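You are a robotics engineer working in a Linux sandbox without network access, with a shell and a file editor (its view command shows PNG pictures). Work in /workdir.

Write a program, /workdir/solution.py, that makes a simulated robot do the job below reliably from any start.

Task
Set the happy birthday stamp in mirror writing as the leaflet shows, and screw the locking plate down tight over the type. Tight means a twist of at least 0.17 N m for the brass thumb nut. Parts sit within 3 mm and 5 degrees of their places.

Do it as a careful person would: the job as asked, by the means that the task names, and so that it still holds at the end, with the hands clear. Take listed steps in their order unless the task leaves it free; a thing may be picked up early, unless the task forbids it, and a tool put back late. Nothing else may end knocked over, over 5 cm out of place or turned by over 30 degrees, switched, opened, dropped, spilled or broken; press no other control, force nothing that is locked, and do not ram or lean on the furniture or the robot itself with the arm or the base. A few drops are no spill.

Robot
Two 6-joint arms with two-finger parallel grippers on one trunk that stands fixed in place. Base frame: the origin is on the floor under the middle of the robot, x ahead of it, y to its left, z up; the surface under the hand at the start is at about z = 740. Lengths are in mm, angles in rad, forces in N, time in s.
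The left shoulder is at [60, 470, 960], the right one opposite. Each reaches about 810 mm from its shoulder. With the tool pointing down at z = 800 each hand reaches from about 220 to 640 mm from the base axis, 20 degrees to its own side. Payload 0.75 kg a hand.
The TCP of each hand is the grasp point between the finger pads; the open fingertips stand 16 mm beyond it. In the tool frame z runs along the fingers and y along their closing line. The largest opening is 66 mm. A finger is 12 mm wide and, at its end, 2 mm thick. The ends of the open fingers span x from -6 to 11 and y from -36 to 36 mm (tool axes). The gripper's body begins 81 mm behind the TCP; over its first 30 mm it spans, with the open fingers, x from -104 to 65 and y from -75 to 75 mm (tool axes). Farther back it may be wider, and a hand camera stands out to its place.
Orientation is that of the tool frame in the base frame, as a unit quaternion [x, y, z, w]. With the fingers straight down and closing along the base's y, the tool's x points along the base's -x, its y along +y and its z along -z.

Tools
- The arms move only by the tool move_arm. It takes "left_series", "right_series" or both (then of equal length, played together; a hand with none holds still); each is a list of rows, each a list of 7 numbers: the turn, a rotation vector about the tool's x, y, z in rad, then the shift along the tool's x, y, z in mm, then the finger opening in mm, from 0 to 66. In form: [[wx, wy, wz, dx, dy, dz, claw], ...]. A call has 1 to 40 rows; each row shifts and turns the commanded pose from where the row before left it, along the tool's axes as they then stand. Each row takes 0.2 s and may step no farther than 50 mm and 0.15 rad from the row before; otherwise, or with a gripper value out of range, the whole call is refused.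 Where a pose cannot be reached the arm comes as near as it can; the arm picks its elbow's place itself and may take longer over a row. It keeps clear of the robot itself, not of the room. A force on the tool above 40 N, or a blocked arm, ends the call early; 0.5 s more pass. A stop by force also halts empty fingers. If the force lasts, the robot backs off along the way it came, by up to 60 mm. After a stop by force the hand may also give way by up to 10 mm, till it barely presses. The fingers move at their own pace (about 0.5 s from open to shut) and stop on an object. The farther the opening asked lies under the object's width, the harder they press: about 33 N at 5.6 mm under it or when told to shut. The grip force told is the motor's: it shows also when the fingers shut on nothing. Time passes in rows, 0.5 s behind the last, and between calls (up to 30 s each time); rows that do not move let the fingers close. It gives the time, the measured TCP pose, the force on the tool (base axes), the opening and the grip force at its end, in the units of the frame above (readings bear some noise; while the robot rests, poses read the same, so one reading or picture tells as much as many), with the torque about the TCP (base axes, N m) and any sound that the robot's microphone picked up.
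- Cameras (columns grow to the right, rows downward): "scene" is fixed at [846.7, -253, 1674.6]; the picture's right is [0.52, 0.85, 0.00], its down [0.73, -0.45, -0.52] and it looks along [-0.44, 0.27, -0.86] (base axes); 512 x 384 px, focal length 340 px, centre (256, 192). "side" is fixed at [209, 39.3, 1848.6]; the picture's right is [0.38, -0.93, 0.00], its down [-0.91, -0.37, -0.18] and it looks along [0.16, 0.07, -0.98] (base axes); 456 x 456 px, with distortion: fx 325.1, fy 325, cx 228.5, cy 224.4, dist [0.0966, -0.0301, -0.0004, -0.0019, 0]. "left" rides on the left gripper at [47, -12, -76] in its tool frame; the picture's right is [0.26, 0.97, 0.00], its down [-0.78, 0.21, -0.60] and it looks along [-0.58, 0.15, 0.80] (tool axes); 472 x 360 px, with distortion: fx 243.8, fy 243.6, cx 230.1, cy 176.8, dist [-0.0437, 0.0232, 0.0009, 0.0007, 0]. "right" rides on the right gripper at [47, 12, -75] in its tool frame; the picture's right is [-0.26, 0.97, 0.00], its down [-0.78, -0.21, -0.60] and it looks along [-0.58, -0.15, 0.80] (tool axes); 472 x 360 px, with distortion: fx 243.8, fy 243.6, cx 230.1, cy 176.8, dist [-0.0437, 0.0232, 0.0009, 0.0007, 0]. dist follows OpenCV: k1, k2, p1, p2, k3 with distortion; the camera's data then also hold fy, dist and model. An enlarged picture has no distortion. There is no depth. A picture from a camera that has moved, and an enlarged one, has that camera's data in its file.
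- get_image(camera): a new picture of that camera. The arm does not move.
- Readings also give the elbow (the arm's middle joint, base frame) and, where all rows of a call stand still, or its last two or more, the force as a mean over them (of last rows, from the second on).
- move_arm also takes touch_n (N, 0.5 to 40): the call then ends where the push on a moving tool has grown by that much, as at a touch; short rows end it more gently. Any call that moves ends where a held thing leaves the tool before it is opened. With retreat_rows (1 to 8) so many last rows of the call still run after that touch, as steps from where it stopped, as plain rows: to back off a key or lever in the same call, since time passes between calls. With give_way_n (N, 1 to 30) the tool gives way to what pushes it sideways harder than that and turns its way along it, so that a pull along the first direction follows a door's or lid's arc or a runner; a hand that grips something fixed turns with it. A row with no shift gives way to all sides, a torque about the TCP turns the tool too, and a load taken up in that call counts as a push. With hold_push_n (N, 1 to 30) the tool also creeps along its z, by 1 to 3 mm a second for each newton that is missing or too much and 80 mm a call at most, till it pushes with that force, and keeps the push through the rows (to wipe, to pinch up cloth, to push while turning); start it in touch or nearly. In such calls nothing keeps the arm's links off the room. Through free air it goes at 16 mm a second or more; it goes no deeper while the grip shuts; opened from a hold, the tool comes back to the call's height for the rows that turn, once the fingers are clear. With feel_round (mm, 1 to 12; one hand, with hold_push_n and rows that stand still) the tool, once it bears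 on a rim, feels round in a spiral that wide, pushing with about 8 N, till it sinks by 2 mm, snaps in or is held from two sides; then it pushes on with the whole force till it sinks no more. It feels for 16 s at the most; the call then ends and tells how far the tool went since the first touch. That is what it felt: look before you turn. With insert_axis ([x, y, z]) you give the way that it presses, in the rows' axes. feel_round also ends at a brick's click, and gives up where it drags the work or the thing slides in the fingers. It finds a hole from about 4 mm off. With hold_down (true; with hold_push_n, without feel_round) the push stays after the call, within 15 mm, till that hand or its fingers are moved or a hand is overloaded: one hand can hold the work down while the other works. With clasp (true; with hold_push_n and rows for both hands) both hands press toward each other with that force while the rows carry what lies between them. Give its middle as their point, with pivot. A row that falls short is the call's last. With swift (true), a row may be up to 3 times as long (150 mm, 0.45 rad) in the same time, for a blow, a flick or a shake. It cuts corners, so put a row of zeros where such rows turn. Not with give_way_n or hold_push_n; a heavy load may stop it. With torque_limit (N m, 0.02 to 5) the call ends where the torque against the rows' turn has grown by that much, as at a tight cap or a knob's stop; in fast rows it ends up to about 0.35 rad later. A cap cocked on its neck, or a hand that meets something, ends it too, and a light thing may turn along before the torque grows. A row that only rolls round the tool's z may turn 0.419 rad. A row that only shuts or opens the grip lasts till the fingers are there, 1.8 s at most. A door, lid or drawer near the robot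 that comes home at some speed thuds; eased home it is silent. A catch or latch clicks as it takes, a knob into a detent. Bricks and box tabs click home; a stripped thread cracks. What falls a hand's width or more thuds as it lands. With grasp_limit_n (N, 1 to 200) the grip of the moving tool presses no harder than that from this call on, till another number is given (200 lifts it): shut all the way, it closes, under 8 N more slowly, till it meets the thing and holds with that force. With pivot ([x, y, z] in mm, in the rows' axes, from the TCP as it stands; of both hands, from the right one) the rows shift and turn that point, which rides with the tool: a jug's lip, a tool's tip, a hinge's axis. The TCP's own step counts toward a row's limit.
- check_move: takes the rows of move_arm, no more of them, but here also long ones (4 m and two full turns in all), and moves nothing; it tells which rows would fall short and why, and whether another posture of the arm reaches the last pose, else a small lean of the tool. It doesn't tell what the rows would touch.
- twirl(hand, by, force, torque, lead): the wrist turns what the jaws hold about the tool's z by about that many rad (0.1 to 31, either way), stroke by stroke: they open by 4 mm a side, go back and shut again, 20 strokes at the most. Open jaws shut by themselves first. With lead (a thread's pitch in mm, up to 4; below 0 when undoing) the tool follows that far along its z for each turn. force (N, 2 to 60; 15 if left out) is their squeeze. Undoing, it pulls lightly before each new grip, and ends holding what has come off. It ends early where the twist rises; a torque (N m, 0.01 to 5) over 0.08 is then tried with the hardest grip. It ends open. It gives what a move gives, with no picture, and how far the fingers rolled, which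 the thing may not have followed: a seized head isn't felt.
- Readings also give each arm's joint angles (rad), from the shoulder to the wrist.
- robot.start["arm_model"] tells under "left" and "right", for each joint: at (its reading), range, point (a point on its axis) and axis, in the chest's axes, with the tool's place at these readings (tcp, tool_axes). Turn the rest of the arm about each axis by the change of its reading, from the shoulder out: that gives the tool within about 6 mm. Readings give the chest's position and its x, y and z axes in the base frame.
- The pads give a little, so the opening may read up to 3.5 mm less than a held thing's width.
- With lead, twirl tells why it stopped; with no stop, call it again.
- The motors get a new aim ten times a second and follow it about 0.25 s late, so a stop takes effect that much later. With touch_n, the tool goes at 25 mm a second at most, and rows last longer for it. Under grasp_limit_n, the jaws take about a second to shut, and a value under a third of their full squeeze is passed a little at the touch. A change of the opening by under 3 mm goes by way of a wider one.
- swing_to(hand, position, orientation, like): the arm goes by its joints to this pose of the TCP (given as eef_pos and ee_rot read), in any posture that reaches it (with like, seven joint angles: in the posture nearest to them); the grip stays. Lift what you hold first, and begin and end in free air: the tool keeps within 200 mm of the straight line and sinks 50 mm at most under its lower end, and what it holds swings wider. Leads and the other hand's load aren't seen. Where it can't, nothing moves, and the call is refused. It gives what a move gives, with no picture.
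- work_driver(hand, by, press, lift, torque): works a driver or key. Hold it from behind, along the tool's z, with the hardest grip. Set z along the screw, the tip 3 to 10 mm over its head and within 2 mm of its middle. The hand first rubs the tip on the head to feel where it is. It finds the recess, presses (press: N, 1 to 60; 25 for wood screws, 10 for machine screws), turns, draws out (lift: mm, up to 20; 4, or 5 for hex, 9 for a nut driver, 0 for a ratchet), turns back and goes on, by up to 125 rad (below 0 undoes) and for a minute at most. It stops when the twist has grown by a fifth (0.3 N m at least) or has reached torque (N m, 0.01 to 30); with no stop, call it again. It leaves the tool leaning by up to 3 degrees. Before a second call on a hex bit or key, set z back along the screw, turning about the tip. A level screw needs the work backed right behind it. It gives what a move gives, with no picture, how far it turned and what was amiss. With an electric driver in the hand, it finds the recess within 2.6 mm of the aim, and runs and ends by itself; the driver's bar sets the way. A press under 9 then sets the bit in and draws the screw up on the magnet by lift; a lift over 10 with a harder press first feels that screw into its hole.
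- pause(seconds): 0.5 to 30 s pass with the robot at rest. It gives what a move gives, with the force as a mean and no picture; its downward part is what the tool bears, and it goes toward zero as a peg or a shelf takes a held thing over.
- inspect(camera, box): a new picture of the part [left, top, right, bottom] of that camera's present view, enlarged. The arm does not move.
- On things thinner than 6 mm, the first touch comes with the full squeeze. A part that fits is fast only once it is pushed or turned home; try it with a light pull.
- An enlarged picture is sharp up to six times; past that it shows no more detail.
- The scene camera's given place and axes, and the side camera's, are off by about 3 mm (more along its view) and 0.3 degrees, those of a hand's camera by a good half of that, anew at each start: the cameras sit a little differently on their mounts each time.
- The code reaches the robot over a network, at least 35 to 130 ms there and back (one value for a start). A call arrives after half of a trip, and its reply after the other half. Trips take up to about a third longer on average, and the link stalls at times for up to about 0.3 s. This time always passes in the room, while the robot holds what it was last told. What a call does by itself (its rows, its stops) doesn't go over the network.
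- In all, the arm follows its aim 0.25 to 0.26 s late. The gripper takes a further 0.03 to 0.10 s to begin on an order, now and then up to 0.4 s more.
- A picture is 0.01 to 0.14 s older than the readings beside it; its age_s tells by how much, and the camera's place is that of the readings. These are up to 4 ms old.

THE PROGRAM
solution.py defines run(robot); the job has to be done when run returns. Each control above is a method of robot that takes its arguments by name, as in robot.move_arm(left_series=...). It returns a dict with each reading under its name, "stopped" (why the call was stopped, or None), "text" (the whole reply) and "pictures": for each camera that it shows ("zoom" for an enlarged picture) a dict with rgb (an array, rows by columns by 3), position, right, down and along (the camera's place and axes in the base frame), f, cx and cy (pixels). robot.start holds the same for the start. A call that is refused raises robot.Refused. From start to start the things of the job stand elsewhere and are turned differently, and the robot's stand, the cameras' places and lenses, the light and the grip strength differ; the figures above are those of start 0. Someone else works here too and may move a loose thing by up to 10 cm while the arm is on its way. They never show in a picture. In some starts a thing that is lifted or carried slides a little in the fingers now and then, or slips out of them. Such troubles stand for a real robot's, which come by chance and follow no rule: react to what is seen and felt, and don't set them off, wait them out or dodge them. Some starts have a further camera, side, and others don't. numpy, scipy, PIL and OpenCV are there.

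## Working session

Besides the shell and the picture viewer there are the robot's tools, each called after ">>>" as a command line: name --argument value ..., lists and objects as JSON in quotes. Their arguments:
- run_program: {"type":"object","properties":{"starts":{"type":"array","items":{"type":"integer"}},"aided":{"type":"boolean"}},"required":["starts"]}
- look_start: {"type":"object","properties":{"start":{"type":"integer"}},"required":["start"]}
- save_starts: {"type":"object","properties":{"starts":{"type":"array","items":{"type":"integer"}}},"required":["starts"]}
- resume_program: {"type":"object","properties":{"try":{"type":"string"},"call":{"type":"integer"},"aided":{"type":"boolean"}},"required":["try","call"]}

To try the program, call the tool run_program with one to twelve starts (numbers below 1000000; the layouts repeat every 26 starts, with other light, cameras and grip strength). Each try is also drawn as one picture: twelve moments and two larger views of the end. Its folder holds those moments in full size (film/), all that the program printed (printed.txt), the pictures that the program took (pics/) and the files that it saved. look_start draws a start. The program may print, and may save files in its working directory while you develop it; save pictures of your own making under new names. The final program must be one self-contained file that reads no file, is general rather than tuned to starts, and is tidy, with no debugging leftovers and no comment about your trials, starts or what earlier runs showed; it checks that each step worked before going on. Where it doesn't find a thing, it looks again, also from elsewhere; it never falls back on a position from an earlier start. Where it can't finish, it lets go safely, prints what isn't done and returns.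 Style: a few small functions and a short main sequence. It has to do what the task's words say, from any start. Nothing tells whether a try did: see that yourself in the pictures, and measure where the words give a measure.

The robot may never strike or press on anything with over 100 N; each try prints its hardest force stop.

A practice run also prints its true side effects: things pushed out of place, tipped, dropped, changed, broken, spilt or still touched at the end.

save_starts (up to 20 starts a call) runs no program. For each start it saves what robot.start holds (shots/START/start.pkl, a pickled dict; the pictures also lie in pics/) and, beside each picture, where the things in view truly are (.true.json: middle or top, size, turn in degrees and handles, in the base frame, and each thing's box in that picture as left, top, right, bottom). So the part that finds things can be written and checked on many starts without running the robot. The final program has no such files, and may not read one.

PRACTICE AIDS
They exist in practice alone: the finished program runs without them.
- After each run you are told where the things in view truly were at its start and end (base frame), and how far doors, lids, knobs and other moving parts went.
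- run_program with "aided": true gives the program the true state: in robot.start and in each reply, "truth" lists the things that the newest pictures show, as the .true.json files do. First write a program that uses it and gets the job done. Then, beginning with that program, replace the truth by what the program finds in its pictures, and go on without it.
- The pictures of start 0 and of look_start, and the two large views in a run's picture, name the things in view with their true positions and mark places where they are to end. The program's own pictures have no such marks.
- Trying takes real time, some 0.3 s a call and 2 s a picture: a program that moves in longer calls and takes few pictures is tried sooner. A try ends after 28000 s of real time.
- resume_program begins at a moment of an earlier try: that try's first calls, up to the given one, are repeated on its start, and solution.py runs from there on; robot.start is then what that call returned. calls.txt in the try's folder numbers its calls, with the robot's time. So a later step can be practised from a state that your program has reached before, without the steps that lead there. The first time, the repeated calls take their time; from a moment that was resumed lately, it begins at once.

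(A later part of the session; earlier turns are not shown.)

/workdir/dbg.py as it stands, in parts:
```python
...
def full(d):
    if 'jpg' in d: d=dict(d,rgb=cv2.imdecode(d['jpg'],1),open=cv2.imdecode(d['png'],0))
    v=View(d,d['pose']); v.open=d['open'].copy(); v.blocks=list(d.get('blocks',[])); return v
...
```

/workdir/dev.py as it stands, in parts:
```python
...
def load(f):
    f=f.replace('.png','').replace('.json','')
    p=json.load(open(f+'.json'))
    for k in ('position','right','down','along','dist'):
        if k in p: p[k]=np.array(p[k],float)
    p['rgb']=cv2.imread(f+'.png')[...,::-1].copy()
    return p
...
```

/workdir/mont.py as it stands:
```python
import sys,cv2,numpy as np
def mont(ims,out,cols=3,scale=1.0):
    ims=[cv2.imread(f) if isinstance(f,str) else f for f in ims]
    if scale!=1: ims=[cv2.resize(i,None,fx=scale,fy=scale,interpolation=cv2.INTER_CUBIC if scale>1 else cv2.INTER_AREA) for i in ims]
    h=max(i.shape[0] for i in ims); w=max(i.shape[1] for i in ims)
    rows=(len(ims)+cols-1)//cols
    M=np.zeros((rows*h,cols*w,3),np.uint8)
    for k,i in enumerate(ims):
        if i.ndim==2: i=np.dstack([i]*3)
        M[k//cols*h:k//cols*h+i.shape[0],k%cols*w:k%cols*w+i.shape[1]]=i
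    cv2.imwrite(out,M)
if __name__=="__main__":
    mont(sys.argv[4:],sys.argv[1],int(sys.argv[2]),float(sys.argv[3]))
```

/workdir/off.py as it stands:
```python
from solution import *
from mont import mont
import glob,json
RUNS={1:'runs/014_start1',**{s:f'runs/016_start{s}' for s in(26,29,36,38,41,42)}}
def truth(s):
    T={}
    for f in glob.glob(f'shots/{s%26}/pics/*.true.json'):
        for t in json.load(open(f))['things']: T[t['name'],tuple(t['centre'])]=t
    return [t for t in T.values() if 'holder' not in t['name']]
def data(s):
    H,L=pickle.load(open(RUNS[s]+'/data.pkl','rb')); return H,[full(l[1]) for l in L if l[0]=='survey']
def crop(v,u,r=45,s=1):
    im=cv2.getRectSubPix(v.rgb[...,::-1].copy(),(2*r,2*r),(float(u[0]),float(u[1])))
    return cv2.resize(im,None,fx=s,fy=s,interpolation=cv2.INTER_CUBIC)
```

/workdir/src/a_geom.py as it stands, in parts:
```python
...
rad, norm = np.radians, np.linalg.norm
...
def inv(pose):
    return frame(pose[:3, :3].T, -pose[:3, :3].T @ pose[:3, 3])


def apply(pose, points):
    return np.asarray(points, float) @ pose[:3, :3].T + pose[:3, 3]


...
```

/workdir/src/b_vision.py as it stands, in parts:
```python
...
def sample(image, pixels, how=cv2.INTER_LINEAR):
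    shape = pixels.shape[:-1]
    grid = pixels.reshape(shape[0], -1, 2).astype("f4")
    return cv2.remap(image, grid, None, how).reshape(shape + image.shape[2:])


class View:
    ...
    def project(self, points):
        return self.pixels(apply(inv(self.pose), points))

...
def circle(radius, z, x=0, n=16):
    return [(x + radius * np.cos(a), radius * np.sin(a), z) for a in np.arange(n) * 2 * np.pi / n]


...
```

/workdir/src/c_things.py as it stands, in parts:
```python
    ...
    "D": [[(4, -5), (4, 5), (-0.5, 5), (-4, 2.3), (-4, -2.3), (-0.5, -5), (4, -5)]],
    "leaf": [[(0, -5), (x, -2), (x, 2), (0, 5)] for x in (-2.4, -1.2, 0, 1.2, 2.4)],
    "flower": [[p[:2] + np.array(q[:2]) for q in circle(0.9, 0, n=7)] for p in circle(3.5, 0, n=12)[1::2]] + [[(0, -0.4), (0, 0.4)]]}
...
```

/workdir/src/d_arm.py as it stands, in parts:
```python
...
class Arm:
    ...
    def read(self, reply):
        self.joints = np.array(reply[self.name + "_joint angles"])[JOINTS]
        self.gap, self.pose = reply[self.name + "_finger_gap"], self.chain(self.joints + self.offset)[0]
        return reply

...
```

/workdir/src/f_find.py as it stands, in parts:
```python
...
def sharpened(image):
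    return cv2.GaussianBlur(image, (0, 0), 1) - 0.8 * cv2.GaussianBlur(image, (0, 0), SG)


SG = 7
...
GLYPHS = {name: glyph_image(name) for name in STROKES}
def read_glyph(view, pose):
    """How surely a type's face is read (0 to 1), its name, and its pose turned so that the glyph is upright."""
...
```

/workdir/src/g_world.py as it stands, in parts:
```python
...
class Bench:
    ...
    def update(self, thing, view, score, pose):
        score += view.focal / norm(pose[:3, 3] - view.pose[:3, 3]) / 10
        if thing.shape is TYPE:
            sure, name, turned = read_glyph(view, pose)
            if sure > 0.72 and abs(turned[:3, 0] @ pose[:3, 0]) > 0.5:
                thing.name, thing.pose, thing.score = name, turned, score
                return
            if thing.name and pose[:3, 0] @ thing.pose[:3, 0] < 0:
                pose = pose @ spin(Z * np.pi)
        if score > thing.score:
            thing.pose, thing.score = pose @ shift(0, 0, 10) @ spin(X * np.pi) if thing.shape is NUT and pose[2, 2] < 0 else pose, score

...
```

```bash
cd /workdir; cat src/i_skills.py src/j_main.py dbg.py main.py mk.sh sh.py
```

```text
# ---------------------------------------------------------------- taking and putting

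def refit(shape, view, pose, reach, spread, axes=np.eye(3)):
    """A thing up to `reach` mm from where it is expected: how well it is seen, and its pose."""
    scale = view.focal / norm(pose[:3, 3] - view.pose[:3, 3])
    poses = [pose] + search(shape, view, [pose], 4 * round(reach * scale / 4), 4, 1)
    poses = [fit(shape, view, start, spread, axes=axes)[1] for start in poses]
    return best((support(shape, view, pose), pose) for pose in poses)


def settle(arm, pose, claw=None):
    """Moves the tool straight to a pose and takes out what is left sideways with the wrist."""
    arm.line(pose, claw)
    tip = apply(arm.pose, 12 * Z)
    miss = apply(pose, 12 * Z) - tip
    say("  settle", miss)
    if abs(miss[2]) > 2:
        arm.line(pose)
        tip = apply(arm.pose, 12 * Z)
        miss = apply(pose, 12 * Z) - tip
    if norm(miss[:2]) > 0.8:
        arm.inch(arm.trim(tip, miss), 1)


def check_load(bench, view, loose=False):
    """Measures how the load sits in the fingers, more freely if it may sit `loose`; False if it is gone."""
    arm, load = bench.load
    if arm.gap < 8:
        return False
    pose, axes, pivot = arm.pose @ load.pose, arm.pose[:3, :3], arm.pose @ shift(2, 0, 12)

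    if load.shape is TYPE:
        view.hide(apply(pose, corners_of([(-9, -8, 8), (9, 8, 34)])), False)

    def rated(score, seen):
        sure, name, _ = read_glyph(view, seen) if load.shape is TYPE and load.name else (0, None, None)
        return score * (min(1, sure / 0.65) * (name == load.name) if name else 1), seen

    spread = (2, 1, 2, 0.012, 0.015, 0.012) if loose else (0.4, 0.3, 0.4, 0.006, 0.012, 0.006)
    score, seen = rated(*fit(load.shape, view, pose, spread, axes=axes))
    if score < 0.45 or loose:
        poses = [pivot @ spin(Y * a) @ inv(pivot) @ pose for a in rad(np.arange(-24, 25, 4) if score < 0.45 else [0])]
        poses = search(load.shape, view, poses, 32, 4, 4)
        other = best(rated(*fit(load.shape, view, p, (3, 3, 3, 0.012, 0.04, 0.012), axes=axes)) for p in poses)
        if other[0] > max(score + 0.1 * (not loose), 0.5) and abs(apply(inv(pose), other[1][:3, 3]) @ pose[:3, :3].T @ axes[:, 1]) < 3:
            score, seen = other
    say("  held", score, deg(inv(pose) @ seen), arm.gap)
    if score > 0.45:
        load.pose = inv(arm.pose) @ seen
    return True


def pick(bench, thing, goals):
    """Takes a thing. Gives where it is to go and whether that is one of the goals, or None if it is not in the hand."""
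    for _ in range(4):
        cost, arm, tool, k, destination, final = plan(bench, thing, goals)
        say("plan", thing.name, thing.middle().round(), arm.name, cost, final, "tilt", np.degrees(np.arccos(-tool[2, 2])), k)
        if not np.isfinite(cost):
            raise GaveUp(f"the {thing.name or 'type'} is out of reach")
        bench.travel(arm, backed(tool), 66)
        view, before, name = bench.look_at(arm, thing.middle(), 1.5), thing.pose, thing.name
        score, seen = refit(thing.shape, view, before, 12, (8, 8, 6, 0.04, 0.04, 0.1))
        note("hover", view, [(thing.shape, seen)], score)
        say("  hover", score, deg(inv(before) @ seen))
        if score < 0.4:
            bench.things.remove(thing)
            bench.observe(view)
            return None
        thing.score = 0
        bench.update(thing, view, score, seen)
        change = untwist(inv(before) @ thing.pose)
        if thing.name != name:
            return None
        if norm(change[:3]) < 10 and norm(change[3:]) < 0.12:
            break
    tool, grasps = thing.pose @ inv(before) @ tool, GRASPS[thing.shape]
    settle(arm, tool, min(66, grasps.widths[k] + 19))
    arm.grip(0)
    gap = arm.gap
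    if abs(gap + 1.2 - grasps.widths[k]) > 2.5:
        say("  missed", gap)
        arm.grip(min(66, grasps.widths[k] + 19))
        arm.line(backed(arm.pose))
        return None
    bench.things.remove(thing)
    bench.load = arm, thing
    aligned = rot(np.cross(arm.pose[:3, :3].T @ thing.pose[:3, :3] @ grasps.poses[k][:3, 1], Y)) @ arm.pose[:3, :3].T @ thing.pose[:3, :3]
    grip = apply(grasps.poses[k], (2, 0, 10))
    thing.pose = frame(aligned, apply(inv(arm.pose) @ thing.pose, grip) * [1, 0, 1]) @ shift(*-grip)
    arm.line(shift(0, 0, HOVER) @ arm.pose)
    view = bench.look_at(arm, apply(arm.pose, 16 * Z), 2)
    held = check_load(bench, view, True)
    note("lifted", view, [(thing.shape, arm.pose @ thing.pose)])
    return (destination, final) if held else None


def let_go(bench, play):
    """Opens the fingers a little and draws the hand up. Gives the thing, at the pose where it was left."""
    (arm, thing), bench.load = bench.load, None
    thing.pose, thing.score = arm.pose @ thing.pose, 0
    arm.grip(min(66, arm.gap + 2 * play + 1.2))
    arm.line(backed(arm.pose))
    return thing


def put_down(bench, pose):
    """Sets the load on the board and looks how it stands."""
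    arm, load = bench.load
    bench.travel(arm, shift(0, 0, HOVER) @ pose @ inv(load.pose))
    if not check_load(bench, bench.look_at(arm, apply(arm.pose, 16 * Z), 2)):
        return
    arm.line(shift(0, 0, -3) @ pose @ inv(load.pose), pace=12)
    say("  put", deg(inv(pose) @ arm.pose @ load.pose))
    thing = let_go(bench, 8)
    arm.grip(66)
    view = bench.look_at(arm, thing.middle(), 1.5)
    score, seen = refit(thing.shape, view, pose, 10, (8, 8, 6, 0.04, 0.04, 0.1))
    note("put", view, [(thing.shape, seen)], score)
    say("  stands", score, deg(inv(pose) @ seen))
    if score > 0.4:
        bench.things.append(thing)
        bench.update(thing, view, score, seen)
    else:
        bench.observe(view)


# ---------------------------------------------------------------- fitting parts to the holder

def sight(bench, goal, zoom, wide=False):
    """From one picture: the holder's pose and the load's, or None if the load is gone."""
    arm, load = bench.load
    view = bench.look_at(arm, apply(bench.holder @ goal, 12 * Z), zoom)
    if not check_load(bench, view, wide):
        return None
    pose = arm.pose @ load.pose
    view.blocks.append((pose, load.shape.boxes + [[-0.7], [0.7]]))
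    poses = [bench.holder] + search(HOLDER, view, [bench.holder], 20, 3, 1)
    score, holder = best(fit(HOLDER, view, p, (4, 4, 4, 0.008, 0.008, 0.03)) for p in poses)
    say("  holder", score, deg(inv(bench.holder) @ holder), "load", deg(inv(holder @ goal) @ pose))
    view.blocks.pop()
    note("sight", view, [(load.shape, pose), (HOLDER, holder)], score, arm.name, arm.joints, arm.aim, goal)
    return holder, pose


def insert(bench, goal):
    """Lowers the held type into its pocket, steering by the hand's camera. True if it is seated."""
    arm, load = bench.load
    gaps = [t.pose[0, 3] - goal[0, 3] for t in bench.placed if norm(t.pose[:3, 3] - goal[:3, 3]) < 20]
    aside = -3.0 * np.sign(gaps).sum()
    bench.travel(arm, bench.holder @ shift(aside, 0, HOVER + 2) @ goal @ inv(load.pose))
    seen = sight(bench, goal, 1.5, True)
    if seen is None:
        return False
    arm.line(seen[0] @ shift(aside / 2, 0, 8.5) @ goal @ inv(load.pose))
    for attempt in range(4):
        for look in range(6):
            seen = sight(bench, goal, 1.8)
            if seen is None:
                return False
            holder, pose = seen
            target = holder @ goal
            foot, miss = pose[:3, 3], apply(target, (RIM - FLOOR) * Z) - pose[:3, 3]
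            turn, arc = untwist(inv(pose) @ target)[5], arm.rates(foot)[:3, 1]
            step = miss - arc * miss[2] / arc[2]
            say("   step", step, np.degrees(turn), -miss[2])
            if miss[2] < -8 or miss[2] > -0.3:
                arm.line(holder @ shift(aside / 4, 0, 8.5) @ goal @ inv(load.pose))
            elif norm(step) < 0.3 and abs(turn) < 0.015:
                break
            else:
                arm.inch(arm.trim(foot, step, turn * (abs(turn) > 0.008)))
        change = arm.trim(foot, arc * miss[2] / arc[2], 0, 8 - miss[2])
        change[5] = 0
        arm.inch(change * [0, 1, 0, 0.4, 0.4, 0], 4)
        seen = sight(bench, goal, 1.8)
        if seen is None:
            return False
        offset = untwist(inv(seen[0] @ goal) @ seen[1])
        say("   DOWN", attempt, offset[:3])
        if offset[2] < 1.5:
            bench.holder = level(seen[0], BOARD)
            return True
        arm.line(seen[0] @ shift(0, 0, 8.5) @ goal @ inv(load.pose))
    return False


class GaveUp(Exception):
    pass


# ---------------------------------------------------------------- the job

def get_bearings(bench):
    """Finds holder, plate, board and leaflet, calibrates both arms, and looks over the table."""
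    robot, middle = bench.robot, np.array([490.0, 20, BOARD])
    for arm in bench.arms:
        arm.resync()
        arm.follow([arm.solve(arm.home())], 66)
    close, wide = fixed_views(robot, middle, 480), fixed_views(robot, middle + 130 * X, 900)
    found = [best(anywhere(HOLDER, view, middle - 30 * X, np.arange(0, 360, 2.5), 160) for view in close),
             best(anywhere(PLATE, view, middle + (95, 0, 8), np.arange(0, 180, 2.5), 160) for view in close),
             best(anywhere(WORK_BOARD, view, middle, np.arange(-12, 12.1), 140) for view in wide)]
    bench.board, bench.battens = level(found[2][1], BOARD), level(found[1][1], BOARD + 8)
    found.append(best(anywhere(LEAFLET, view, apply(bench.board, 200 * X), np.arange(-25, 25.1), 90, spin(-Y * rad(60))) for view in wide))
    bench.leaflet = found[3][1]
    for view in close + wide:
        note("fixed", view, [(s, f[1]) for s, f in zip((HOLDER, PLATE, WORK_BOARD, LEAFLET), found)])
    say("fixed", *[np.r_[f[0], f[1][:2, 3]] for f in found])
    bench.things.append(Thing(PLATE, bench.battens, "plate"))
    bench.holder = calibrate(bench.arms, level(found[0][1], BOARD))
    say("cal", deg(bench.holder), STATE["resid"].std(0), len(STATE["resid"]))
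    for point in bench.tiles():
        bench.visit(point, 300)
    say("survey", len(bench.things), *[f"{t.name}{t.middle().round().astype(int).tolist()}" for t in bench.things])


def find(bench, name, goal, lost):
    """The loose part of that name, else a type that is still unread; looks round until there is one."""
    shoulder = min((arm.shoulder for arm in bench.arms), key=lambda shoulder: norm(shoulder - goal))
    for point in [None, lost] + sorted(bench.tiles(), key=lambda tile: norm(tile - lost)):
        if point is not None:
            bench.visit(point, 300)
        for wanted in (name, None) if name != "nut" else (name,):
            things = [t for t in bench.things if t.name == wanted]
            if things:
                return min(things, key=lambda thing: norm(thing.middle() - shoulder))
    raise GaveUp(f"no {name} is to be seen")


def fetch(bench, name, goals):
    """Gets a part into a hand that can bring it to one of the goals (in the holder's frame). Gives that goal."""
    lost = bench.holder[:3, 3]
    for _ in range(14):
        thing = find(bench, name, apply(bench.holder, goals[0][:3, 3]), lost)
        lost = thing.middle()
        move = pick(bench, thing, [bench.holder @ goal for goal in goals] if thing.name else [])
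        if move and move[1]:
            return inv(bench.holder) @ move[0]
        if move:
            put_down(bench, move[0])
            lost = move[0][:3, 3]
        bench.load = None
    raise GaveUp(f"the {name} could not be taken")


def set_type(bench, name, pocket):
    seat = shift(*pocket, FLOOR)
    goal = fetch(bench, name, [seat, seat @ spin(Z * np.pi)][:1 + (name in SYMMETRIC)])
    if not insert(bench, goal):
        raise GaveUp("insert")
    arm = bench.load[0]
    thing = let_go(bench, 5.5)
    view = bench.look_at(arm, thing.middle(), 1.5)
    score, seen = refit(TYPE, view, bench.holder @ goal, 3, (3, 3, 3, 0.02, 0.02, 0.03))
    note("set", view, [(TYPE, seen)], score)
    say("SET", name, score, deg(inv(bench.holder @ goal) @ seen), read_glyph(view, seen)[:2])
    bench.placed.append(Thing(TYPE, seat, name))


def set_types(bench):
    pockets = iter(POCKETS)
    for step in LEAFLET_STEPS:
        for name, pocket in sorted(zip(step, pockets), key=lambda pair: abs(pair[1][0])):
            if not any(norm(t.pose[:2, 3] - pocket) < 1 for t in bench.placed):
                checkpoint(bench)
                set_type(bench, name, pocket)


import pickle, time
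np.set_printoptions(precision=2,suppress=True,linewidth=200)
def draw(view,items,s=1):
    im=cv2.resize((255*(view.rgb[...,::-1]/255.)**.75*(.6+.4*view.open[...,None])).astype("u1"),None,fx=s,fy=s,interpolation=cv2.INTER_CUBIC)
    for (shape,pose),col in zip(items,[(0,255,0),(255,0,255),(255,255,0)]*20):
        if pose is None: continue
        for u in shape.seen(view,pose)[1]:
            if abs(u).max()<3000: cv2.circle(im,tuple(int(x) for x in np.round(((u+.5)*s-.5)*8)),7,col,-1,cv2.LINE_AA,3)
    return im
def deg(M):
    x=untwist(M); return np.r_[x[:3],np.degrees(x[3:])]
def lite(v): return dict(jpg=cv2.imencode('.jpg',v.rgb,[cv2.IMWRITE_JPEG_QUALITY,97])[1],f=v.focal,cx=v.centre[0],cy=v.centre[1],pose=v.pose,png=cv2.imencode('.png',v.open)[1],blocks=list(v.blocks))
def full(d):
    if 'jpg' in d: d=dict(d,rgb=cv2.imdecode(d['jpg'],1),open=cv2.imdecode(d['png'],0))
    v=View(d,d['pose']); v.open=d['open'].copy(); v.blocks=list(d.get('blocks',[])); return v
LOG=[]; STATE={}; TEXT=[]
SHAPES=dict(TYPE=TYPE,NUT=NUT,HOLDER=HOLDER,PLATE=PLATE,WORK_BOARD=WORK_BOARD,LEAFLET=LEAFLET); SNAME={v:k for k,v in SHAPES.items()}
def note(tag,view,items,*more):
    LOG.append((tag,lite(view),[(SNAME[s],p) for s,p in items],*more))
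def say(*a):
    TEXT.append(f"[{len(LOG)} t{STATE.get('t',0):.0f} c{STATE.get('n',0)}] "+" ".join(f"{x:.2f}" if isinstance(x,(float,np.floating)) else str(x) for x in a))
class Spy:
    def __init__(s,r): s.r=r; s.start=r.start; s.Refused=r.Refused
    def __getattr__(s,n):
        def f(**k):
            STATE['n']=STATE.get('n',0)+1; x=getattr(s.r,n)(**k); STATE['t']=x.get('t',STATE.get('t',0)); STATE['last']=x; return x
        return f
POINTS={}
def checkpoint(b):
    th=lambda T:[dict(vars(t),shape=SNAME[t.shape]) for t in T]
    d=dict(vars(b),robot=None,arms=[dict(vars(a),robot=None,lens=dict(a.lens,rgb=a.lens['rgb'].shape)) for a in b.arms],things=th(b.things),placed=th(b.placed))
    POINTS[STATE['n']]=pickle.dumps(d); say("CHECKPOINT",STATE['n'])
def thaw(blob,robot,n):
    d=pickle.loads(blob); STATE['n']=n
    def obj(c,x): o=c.__new__(c); vars(o).update(x); return o
    th=lambda T:[obj(Thing,dict(t,shape=SHAPES[t['shape']])) for t in T]
    return obj(Bench,dict(d,robot=robot,things=th(d['things']),placed=th(d['placed']),arms=[obj(Arm,dict(a,robot=robot,lens=dict(a['lens'],rgb=np.zeros(a['lens']['rgb'],'u1')))) for a in d['arms']]))
def dev(f):
    def run(robot):
        import traceback
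        try: f(Spy(robot))
        except Exception: TEXT.append(traceback.format_exc()); print(TEXT[-1][-260:])
        open('log.txt','w').write("\n".join(TEXT)+"\n"); pickle.dump(LOG,open('data.pkl','wb')); pickle.dump(POINTS,open('points.pkl','wb')); print("cpu",round(time.process_time()),"t",STATE.get('t'))
    return run
@dev
def run(robot):
    if RESUME: bench=thaw(RESUME[0],robot,RESUME[1])
    else:
        bench=Bench(robot); get_bearings(bench)
    set_types(bench)
#!/bin/sh
# mk.sh [run call]: dev build, optionally resuming from a checkpoint
cd /workdir; cat src/*.py dbg.py main.py > solution.py
if [ -n "$1" ]; then python -c "
import pickle,glob;P=pickle.load(open(glob.glob('runs/$1*')[0]+'/points.pkl','rb'));print('RESUME=(%r,%d)'%(P[$2],$2))" >> solution.py; else echo "RESUME=None" >> solution.py; fi
python -c "import solution"
import sys,glob; sys.path.insert(0,'/workdir')
from solution import *
from mont import mont
L=pickle.load(open(glob.glob('runs/'+sys.argv[1]+'*')[0]+'/data.pkl','rb'))
ims=[]
for i in sys.argv[2:]:
    l=L[int(i)]; im=draw(full(l[1]),[(SHAPES[n],p) for n,p in l[2]],1); cv2.putText(im,f'{i} {l[0]}',(4,16),0,.55,(0,0,255),2); ims.append(im)
mont(ims,'v/a.png',3 if len(ims)<7 else 4,1.3 if len(ims)<7 else 1)
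```

```bash
cd /workdir; cat an23.py | head -60; ls -la runs/017_start0 runs/016_start26 | head -40; cat runs/017_start0/log.txt | head -40
```

```text
from off import *
import collections
M=collections.defaultdict(list)
for s in RUNS:
    H,V=data(s)
    for o in pickle.load(open(f'res18_{s}.pkl','rb')):
        if o[5]<15 and o[1] and o[0]>.35 and o[7][1]:
            v,pose,nm=V[o[3]],o[7][2],o[7][1]
            if abs((np.degrees(heading(pose))-o[6]['yaw']+180)%360-180)>90: pose=pose@spin(Z*np.pi)
            c=apply(inv(pose),v.pose[:3,3]); c/=norm(c)
            a,z=np.meshgrid(np.arange(-34,35)/5,np.arange(30,6,-.2))
            for f,(sg,ax) in enumerate(((1,1),(-1,1),(1,0),(-1,0))):
                if c[ax]*sg>.2:
                    P=np.dstack([-a*sg,0*a+7.5*sg,z]) if ax else np.dstack([0*a+7*sg,a*sg,z])
                    im=sample(v.rgb,v.project(apply(pose,P))).astype(float); M[nm,f].append((c[ax]*sg,im/np.median(im)*150))
ims=[(np.average([m[1] for m in M[n,f]],0,[m[0]**4 for m in M[n,f]]).clip(0,255).astype('u1')[...,::-1] if M[n,f] else np.zeros((120,69,3),'u1')) for f in range(4) for n in STROKES]
mont(ims,'v/a.png',11,1.3)
runs/016_start26:
total 33848
drwxr-xr-x  4 agent agent     4096 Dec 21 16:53 .
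drwxr-xr-x 22 agent agent     4096 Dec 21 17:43 ..
-rw-r--r--  1 agent agent     1980 Jan  1  1970 calls.txt
-rw-r--r--  1 agent agent 33320864 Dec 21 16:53 data.pkl
drwxr-xr-x  2 agent agent     4096 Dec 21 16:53 film
-rw-r--r--  1 agent agent  1284107 Jan  1  1970 film.png
drwxr-xr-x  2 agent agent     4096 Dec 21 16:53 pics
-rw-r--r--  1 agent agent      297 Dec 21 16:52 printed.txt
-rw-r--r--  1 agent agent    25724 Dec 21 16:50 solution.py

runs/017_start0:
total 6040
drwxr-xr-x  4 agent agent    4096 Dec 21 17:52 .
drwxr-xr-x 22 agent agent    4096 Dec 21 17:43 ..
-rw-r--r--  1 agent agent    3613 Jan  1  1970 calls.txt
-rw-r--r--  1 agent agent 4686595 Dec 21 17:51 data.pkl
drwxr-xr-x  2 agent agent    4096 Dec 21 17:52 film
-rw-r--r--  1 agent agent 1395299 Jan  1  1970 film.png
-rw-r--r--  1 agent agent   10457 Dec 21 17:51 log.txt
drwxr-xr-x  2 agent agent    4096 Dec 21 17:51 pics
-rw-r--r--  1 agent agent     432 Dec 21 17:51 printed.txt
-rw-r--r--  1 agent agent   59418 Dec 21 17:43 solution.py
[4 t9 c8] fixed [  0.72 407.44 -14.25] [  0.82 536.81 -14.29] [  0.81 440.03 -18.1 ] [  0.86 637.96  30.25]
[16 t108 c34] cal [413.62 -16.37 749.     0.     0.   -90.3 ] [0.34 0.56 0.4  0.48 0.33 0.28] 12
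[40 t214 c83] survey 20 plate[537, -14, 759] Y[284, -337, 760] A[710, -248, 753] B[506, -264, 761] Y[325, -293, 763] P[342, -138, 762] P[289, -76, 762] H[284, -127, 761] nut[308, -30, 743] nut[351, -71, 748] I[485, -120, 761] flower[424, 324, 759] A[455, 376, 757] H[514, 320, 760] None[635, 221, 751] T[503, 135, 761] flower[404, 161, 760] R[256, 246, 756] D[288, 66, 764] leaf[349, 84, 761]
[40 t214 c83] plan P [ 342. -138.  762.] right 0.50 True tilt 10.30 228
[41 t222 c86]   hover 0.63 [-0.03 -0.36 -0.6   0.03  0.06 -0.61]
[41 t224 c87]   settle [-0.3   0.41 -0.49]
[41 t227 c90]   held 0.21 [-0.95  0.28  2.55 -0.03 -0.82  0.05] 13.90
[42 t232 c92]   held 0.28 [-10.51   5.4   -3.43   0.19  20.14   0.11] 13.90
[42 t232 c92]   holder 0.79 [-1.12  0.55  0.61 -0.12 -0.03 -0.02] load [-9.9   4.33 42.67  0.29 20.24  0.47]
[43 t235 c94]   held 0.25 [-4.72  1.6  -3.72  0.15 -1.56  0.13] 13.90
[43 t235 c94]   holder 0.52 [ 0.23  0.29 -0.84 -0.01  0.08  0.09] load [-3.59  2.08 19.    0.07  4.97  0.1 ]
[44 t235 c94]    step [ 0.75  0.07 -0.  ] -0.10 15.01
[44 t238 c96]   held 0.24 [-8.77  1.26  3.46  0.45 14.91  0.18] 13.90
[44 t238 c96]   holder 0.54 [ 0.    0.35 -0.47  0.04  0.06  0.18] load [-3.5   2.81 19.53  0.2   5.01 -0.09]
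[45 t238 c96]    step [ 0.11  0.25 -0.  ] 0.09 15.54
[45 t240 c98]   held 0.26 [-15.21   1.5    3.12   0.21  27.29   0.11] 13.90
[45 t240 c98]   holder 0.51 [ 0.48  0.72 -0.66  0.06  0.04  0.09] load [-18.76   3.86  24.75   0.31  32.19   0.07]
[46 t240 c98]    step [ -0.2  -13.99   0.  ] -0.07 20.77
[46 t242 c100]   held 0.30 [  8.99   0.09  -3.71  -0.2  -23.69   0.26] 13.90
[46 t242 c100]   holder 0.45 [ 0.54  0.67 -1.17 -0.18 -0.03  0.11] load [-13.36   4.09  18.04   0.46   8.61   0.31]
[47 t242 c100]    step [-1.55 -9.99  0.  ] -0.31 14.02
[47 t245 c102]   held 0.37 [-16.92  -0.49   0.56   0.06  23.13  -0.24] 13.90
[47 t245 c102]   holder 0.14 [ 0.    0.66  0.03 -0.   -0.    0.07] load [-30.33   4.26  21.07   0.3   31.75   0.12]
[48 t245 c102]    step [ -1.32 -26.4    0.  ] -0.12 17.07
[48 t247 c104]   held 0.41 [ 12.93  -0.1   -5.46  -0.32 -24.38   0.18] 13.90
[48 t247 c104]   holder 0.44 [ 0.61  0.2  -0.83 -0.19  0.03  0.04] load [-22.95   3.93  11.44   0.17   7.25   0.38]
[49 t247 c104]    step [ -2.64 -21.11   0.  ] -0.38 7.43
[49 t251 c107]   held 0.33 [-8.39  0.16  3.42 -0.67 11.98 -0.78] 13.90
[49 t251 c107]   holder 0.51 [ 0.42  0.76 -0.69 -0.03 -0.01  0.23] load [-7.35 -0.07  1.49 -1.6  13.77 -0.6 ]
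[50 t251 c107]    DOWN 0 [-7.35 -0.07  1.49]
[51 t256 c110] SET P 0.21 [-2.45 -0.02  0.78  0.94  0.59 -0.99] (np.float32(0.48755348), 'P')
[51 t256 c110] plan A [ 710. -248.  753.] right 20.79 False tilt 50.65 187
[52 t262 c112]   hover 0.26 [-3.79 -0.61 -0.24 -0.64  0.24  0.4 ]
[53 t262 c112] plan A [455. 376. 757.] left 8.01 True tilt 19.95 364
[54 t276 c115]   hover 0.52 [-0.63 -0.12  0.21 -0.99  0.61 -0.59]
[54 t278 c116]   settle [ 0.82 -1.41  1.02]
[54 t282 c120]   held 0.16 [ 0.3  -1.   -0.51 -0.24 -1.43 -0.03] 13.90
[55 t290 c122]   held 0.30 [ 14.88   4.84  -1.72   1.46 -25.9   -0.52] 13.90
[55 t290 c122]   holder 0.79 [ 0.59 -1.15 -0.04 -0.09 -0.03 -0.31] load [ 18.06   4.91  43.98   1.67 -25.96  -0.52]
[56 t292 c124]   held 0.34 [ 8.12  1.43 -4.14 -0.2  -6.13  0.32] 13.90
```

```bash
cd /workdir; cat > an24.py <<'E'
from off import *
import collections
M=collections.defaultdict(list)
for s in RUNS:
    H,V=data(s)
    for o in pickle.load(open(f'res18_{s}.pkl','rb')):
        if o[5]<15 and o[1] and o[0]>.35 and o[7][1] in ('leaf','flower'):
            v,pose,nm=V[o[3]],o[7][2],o[7][1]
            c=apply(inv(pose),v.pose[:3,3]); c/=norm(c)
            st=np.arange(-34,35)/5
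            im=sample(v.rgb,v.project(apply(pose,np.dstack([*np.meshgrid(st,st),np.full((69,69),32.9)])))).astype(float)
            M[nm].append((c[2],im/np.median(im)*150))
ims=[]
for n in M:
    a=np.average([m[1] for m in M[n]],0,[m[0]**6 for m in M[n]]).clip(0,255).astype('u1')[...,::-1]
    ims.append(a)
    g=GLYPHS[n]; g=np.pad(g,4); ims.append(np.dstack([(255-(g-g.min())/np.ptp(g)*255).astype('u1')]*3))
    print(n,len(M[n]))
mont(ims,'v/a.png',4,4)
E
python an24.py
```

```text
leaf 27
flower 20
```

View /workdir/v/a.png

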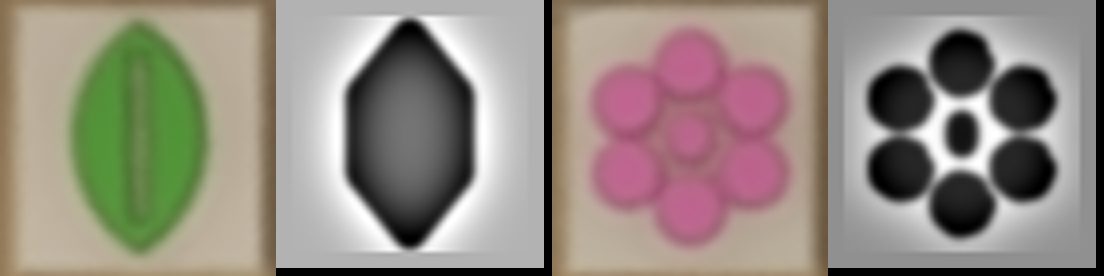

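```bash
cd /workdir; python - <<'E'
import re
p='src/c_things.py'; s=open(p).read()
a=s.index('    "leaf": [['); b=s.index('SYMMETRIC')
s=s[:a]+'''    "leaf": [[(x * (1 - y * y / 25), y) for y in range(-5, 6)] for x in (-2.6, -1.2, 1.2, 2.6)],
    "flower": [[(x + u, y + v) for u, v, _ in circle(1.1, 0)] for x, y, _ in circle(3.6, 0, n=12)[1::2]]
    + [[(0, 0), *[p[:2] for p in circle(0.8, 0)]]]}
'''+s[b:]
open(p,'w').write(s)
p='src/f_find.py'; s=open(p).read()
s=s.replace("(0, 0), SG)","(0, 0), 7)").replace("SG = 7\n\n\n","")
open(p,'w').write(s)
p='src/g_world.py'; s=open(p).read()
s=s.replace("sure > 0.72","sure > 0.62")
open(p,'w').write(s)
E
./mk.sh; cat > an25.py <<'E'
from off import *
import collections
M=collections.defaultdict(list)
for s in RUNS:
    H,V=data(s)
    for o in pickle.load(open(f'res18_{s}.pkl','rb')):
        if o[5]<15 and o[1] and o[0]>.35 and o[7][1]:
            v,pose,nm=V[o[3]],o[7][2],o[7][1]
            sc,n,_=read_glyph(v,pose); M[nm].append(sc if n==nm else -sc)
for n in M: print(n,np.percentile(M[n],[0,10,50]))
E
python an25.py
```

```text
B [0.95 0.95 0.97]
I [0.93 0.94 0.95]
T [0.95 0.96 0.97]
H [0.9  0.93 0.95]
leaf [0.69 0.72 0.91]
R [0.88 0.9  0.93]
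flower [0.73 0.75 0.77]
P [0.89 0.91 0.96]
A [0.84 0.9  0.94]
Y [0.92 0.94 0.95]
D [0.94 0.95 0.95]
```

>>> run_program --starts '[0]'

```text
start 0: the program ran to its end; ended at 299 s after 148 calls; force stops 0; side effects: type p6 is still touched; picture: runs/018_start0/film.png
truly, at the start (base frame, mm): greeting stamp holder middle [410.0, -15.0, 768.0], turned -90.0 degrees; leaf type middle [345.0, 86.0, 766.0], turned -137.0 degrees; flower type middle [418.0, 324.0, 766.0], turned 56.0 degrees; letter h type middle [508.0, 321.0, 766.0], turned 2.0 degrees; letter a type middle [450.0, 377.0, 757.0], turned 92.0 degrees; letter p type middle [286.0, -76.0, 766.0], turned 42.0 degrees; letter p type middle [339.0, -137.0, 766.0], turned 25.0 degrees; letter y type middle [323.0, -293.0, 766.0], turned -84.0 degrees; flower type middle [400.0, 162.0, 766.0], turned 42.0 degrees; leaf type middle [628.0, 224.0, 755.0], turned -82.0 degrees; letter b type middle [504.0, -262.0, 766.0], turned 144.0 degrees; letter i type middle [481.0, -119.0, 766.0], turned -117.0 degrees; letter r type middle [250.0, 247.0, 757.0], turned 103.0 degrees; letter t type middle [497.0, 137.0, 766.0], turned 172.0 degrees; letter h type middle [281.0, -127.0, 766.0], turned 63.0 degrees; letter d type middle [284.0, 67.0, 766.0], turned 171.0 degrees
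truly, at the end (base frame, mm): greeting stamp holder middle [409.0, -16.0, 768.0], turned -90.0 degrees; leaf type middle [345.0, 86.0, 766.0], turned -137.0 degrees; flower type middle [418.0, 324.0, 766.0], turned 56.0 degrees; letter h type middle [508.0, 321.0, 766.0], turned 2.0 degrees; letter a type middle [450.0, 377.0, 757.0], turned 92.0 degrees; letter p type middle [286.0, -76.0, 766.0], turned 42.0 degrees; letter p type middle [425.0, -14.0, 784.0], turned -90.0 degrees; letter y type middle [323.0, -293.0, 766.0], turned -84.0 degrees; flower type middle [400.0, 162.0, 766.0], turned 42.0 degrees; leaf type middle [628.0, 224.0, 755.0], turned -82.0 degrees; letter b type middle [504.0, -262.0, 766.0], turned 144.0 degrees; letter i type middle [481.0, -119.0, 766.0], turned -118.0 degrees; letter r type middle [250.0, 247.0, 757.0], turned 103.0 degrees; letter t type middle [497.0, 137.0, 766.0], turned 172.0 degrees; letter h type middle [281.0, -127.0, 766.0], turned 63.0 degrees; letter d type middle [284.0, 67.0, 766.0], turned 170.0 degrees
n run
    set_types(bench)
    ~~~~~~~~~^^^^^^^
  File "solution.py", line 1143, in set_types
    set_type(bench, name, pocket)
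    ~~~~~~~~^^^^^^^^^^^^^^^^^^^^^
  File "solution.py", line 1127, in set_type
    raise GaveUp("insert")
<run_path>.GaveUp: insert

cpu 137 t 299.4
```

```bash
cd /workdir; head -c 6000 runs/018_start0/log.txt | cut -c1-170; python sh.py 018 40 41 42 43 44 45
```

```text
[4 t9 c8] fixed [  0.72 407.44 -14.25] [  0.82 536.81 -14.29] [  0.81 440.03 -18.1 ] [  0.86 637.96  30.25]
[16 t110 c34] cal [414.46 -16.41 749.     0.     0.   -90.16] [0.34 0.46 0.4  0.42 0.33 0.27] 12
[40 t227 c83] survey 20 plate[537, -14, 759] Y[284, -337, 760] A[710, -249, 752] B[508, -265, 762] Y[326, -293, 764] P[344, -137, 761] P[291, -75, 761] H[285, -126, 764] 
[40 t227 c83] CHECKPOINT 83
[40 t227 c83] plan P [ 344. -137.  761.] right 0.50 True tilt 10.42 333
[41 t240 c86]   hover 0.57 [-1.5  -0.65  1.84 -0.07  0.83  0.22]
[41 t242 c87]   settle [0.54 0.38 0.76]
[41 t245 c90]   held 0.61 [-0.69 -0.29 -0.22 -0.06 -0.44 -0.25] 13.90
[42 t250 c92]   held 0.63 [ 0.14 -0.13  0.13 -0.21  0.26 -0.18] 13.90
[42 t250 c92]   holder 0.74 [ 0.76 -0.36  0.25 -0.06 -0.21  0.  ] load [-1.86  0.45 46.62  0.23  0.67 -0.12]
[43 t252 c94]   held 0.66 [0.02 0.11 0.06 0.21 0.04 0.05] 13.90
[43 t252 c94]   holder 0.39 [ 0.   -0.84 -0.52  0.01 -0.01 -0.19] load [ 0.62 -0.46  9.44  0.04  0.    0.61]
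[44 t252 c94]    step [1.64 1.94 0.  ] -0.61 5.44
[44 t254 c96]   held 0.64 [-0.01 -0.02 -0.05  0.05 -0.12  0.07] 13.90
[44 t254 c96]   holder 0.65 [-0.52 -0.16 -0.13  0.05  0.02 -0.16] load [-2.32  3.   11.97  0.73  0.48 -0.23]
[45 t254 c96]    step [-1.32 -0.41 -0.  ] 0.23 7.97
[45 t256 c98]   held 0.66 [ 0.03  0.02  0.09  0.07 -0.   -0.06] 13.90
[45 t256 c98]   holder 0.45 [-0.1  -0.41 -0.46 -0.02 -0.07  0.03] load [-0.75  0.34 11.54  0.23  0.12 -0.13]
[46 t256 c98]    step [1.26 1.06 0.  ] 0.13 7.54
[46 t257 c100]   held 0.66 [-0.06  0.02 -0.08  0.02 -0.01 -0.04] 13.90
[46 t257 c100]   holder 0.49 [ 0.   -0.   -0.16  0.05  0.06 -0.14] load [-2.78  3.67 12.    1.09  0.4   0.02]
[47 t257 c100]    step [-2.   -0.85  0.  ] -0.02 8.01
[47 t259 c102]   held 0.62 [ 0.06 -0.02  0.06 -0.    0.05  0.02] 13.90
[47 t259 c102]   holder 0.32 [-0.41 -1.12 -0.24  0.03 -0.12  0.01] load [ 1.16 -0.25  7.51 -0.08  0.02  0.29]
[48 t259 c102]    step [ 1.02  2.01 -0.  ] -0.29 3.51
[48 t261 c104]   held 0.64 [-0.   -0.    0.02  0.02 -0.02  0.01] 13.90
[48 t261 c104]   holder 0.67 [ 1.26 -0.42 -0.23 -0.15 -0.19  0.  ] load [-2.73  1.43 10.78  0.34  0.64  0.12]
[49 t261 c104]    step [-0.01 -1.13  0.  ] -0.12 6.77
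[49 t264 c107]   held 0.65 [ 0.14 -0.01  0.08  0.   -0.17  0.03] 13.90
[49 t264 c107]   holder 0.46 [-0.29 -0.2  -0.7   0.03 -0.17  0.06] load [ 0.    2.19  3.52  0.31  0.17 -0.29]
[50 t264 c107]    DOWN 0 [0.   2.19 3.52]
[50 t266 c109]   held 0.65 [-0.05 -0.02  0.07 -0.    0.21 -0.  ] 13.90
[50 t266 c109]   holder 0.64 [ 0.    0.16 -0.34  0.05  0.03 -0.17] load [-0.03  0.53  6.16 -0.19 -0.09 -0.07]
[51 t266 c109]    step [-0.05  0.51  0.  ] 0.07 2.16
[51 t267 c111]   held 0.65 [-0.01  0.05  0.05  0.04  0.06 -0.06] 13.90
[51 t267 c111]   holder 0.41 [ 0.   -1.27 -1.62  0.03 -0.01 -0.11] load [-2.2   2.54  7.71  0.25  0.37 -0.03]
[52 t267 c111]    step [-1.74 -1.27  0.  ] 0.03 3.71
[52 t269 c113]   held 0.65 [ 0.08 -0.03  0.14 -0.    0.08 -0.02] 13.90
[52 t269 c113]   holder 0.29 [-0.41 -0.83 -0.26  0.05  0.01 -0.06] load [ 1.24 -1.39  5.52 -0.63 -0.28 -0.19]
[53 t269 c113]    step [1.73 1.62 0.  ] 0.19 1.52
[53 t270 c115]   held 0.66 [ 0.01 -0.01 -0.01  0.01 -0.02 -0.01] 13.90
[53 t270 c115]   holder 0.32 [-0.39 -0.82 -0.18  0.08  0.08 -0.17] load [-0.15  0.51  5.59 -0.14 -0.03  0.04]
[54 t270 c115]    step [-0.16  0.25  0.  ] -0.04 1.59
[54 t272 c117]   held 0.68 [ 0.09  0.02 -0.01  0.02 -0.21  0.04] 13.90
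[54 t272 c117]   holder 0.47 [ 0.13 -0.73 -0.19 -0.17 -0.23  0.  ] load [-1.93  1.44  3.99  0.45  0.55 -0.25]
[55 t272 c117]    DOWN 1 [-1.93  1.44  3.99]
[55 t274 c119]   held 0.64 [-0.09 -0.02  0.03 -0.    0.18  0.  ] 13.90
[55 t274 c119]   holder 0.37 [-0.4  -0.87 -0.55  0.14 -0.14  0.1 ] load [ 1.16  0.21  6.62 -0.32 -0.19 -0.17]
[56 t274 c119]    step [0.37 1.8  0.  ] 0.17 2.62
[56 t275 c121]   held 0.67 [ 0.01  0.01  0.03 -0.06  0.08 -0.01] 13.90
[56 t275 c121]   holder 0.20 [ 1.25 -1.56 -1.65 -0.   -0.   -0.12] load [-1.9   0.21  7.99 -0.36  0.1   0.4 ]
[57 t275 c121]    step [ 0.66 -0.92  0.  ] -0.40 3.99
[57 t277 c123]   held 0.65 [-0.   -0.01 -0.02  0.04 -0.06 -0.04] 13.90
[57 t277 c123]   holder 0.38 [-0.53 -0.7  -0.58 -0.1  -0.15  0.01] load [ 0.65  0.23  7.37 -0.1  -0.04 -0.32]
[58 t277 c123]    step [0.5  1.47 0.  ] 0.32 3.37
[58 t278 c125]   held 0.64 [-0.03  0.02 -0.05 -0.   -0.02  0.01] 13.90
[58 t278 c125]   holder 0.44 [-0.26 -0.78 -0.42  0.05 -0.02 -0.  ] load [-2.95  1.89  8.17  0.15  0.61  0.01]
[59 t278 c125]    step [-1.   -1.94  0.  ] -0.01 4.17
[59 t280 c127]   held 0.65 [ 0.    0.01 -0.01  0.02 -0.02 -0.06] 13.90
[59 t280 c127]   holder 0.33 [-0.36 -0.53 -0.16  0.12  0.05 -0.21] load [-0.93  0.88  6.47 -0.1   0.08 -0.25]
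[60 t280 c127]    step [-0.34 -0.31  0.  ] 0.25 2.47
[60 t281 c129]   held 0.65 [-0.01  0.   -0.01  0.01  0.01 -0.03] 13.90
[60 t281 c129]   holder 0.33 [-0.38 -0.45 -0.18  0.1  -0.02 -0.17] load [-0.87  0.79  6.48 -0.07  0.17 -0.32]
[61 t281 c129]    step [-0.25 -0.26  0.  ] 0.32 2.48
[61 t285 c132]   held 0.65 [ 0.12  0.02 -0.    0.06 -0.22  0.03] 13.90
[61 t285 c132]   holder 0.42 [-0.1  -0.62 -0.24  0.11 -0.02  0.03] load [-0.46  0.06  2.8  -0.21 -0.19 -0.15]
[62 t285 c132]    DOWN 2 [-0.46  0.06  2.8 ]
[62 t286 c134]   held 0.69 [-0.07 -0.04  0.1  -0.1   0.23  0.03] 13.90
[62 t286 c134]   holder 0.27 [-0.54 -1.31  1.08  0.17 -0.2   0.06] load [ 1.75 -0.27  2.81 -0.36  0.02  0.18]
[63 t286 c134]    step [0.   1.46 0.  ] -0.18 -1.19
[63 t288 c136]   held 0.66 [-0.02  0.03 -0.07  0.06 -0.03 -0.02] 13.90
[63 t288 c136]   holder 0.32 [ 0.76 -1.3   0.29  0.28 -0.61  0.44] load [-0.61 -0.28  6.53 -0.31  0.24 -0.39]
[64 t288 c136]    step [ 0.84 -0.01  0.  ] 0.39 2.52
[64 t290 c138]   held 0.64 [-0.02  0.01 -0.06  0.05  0.04  0.01] 13.90
[64 t290 c138]
```

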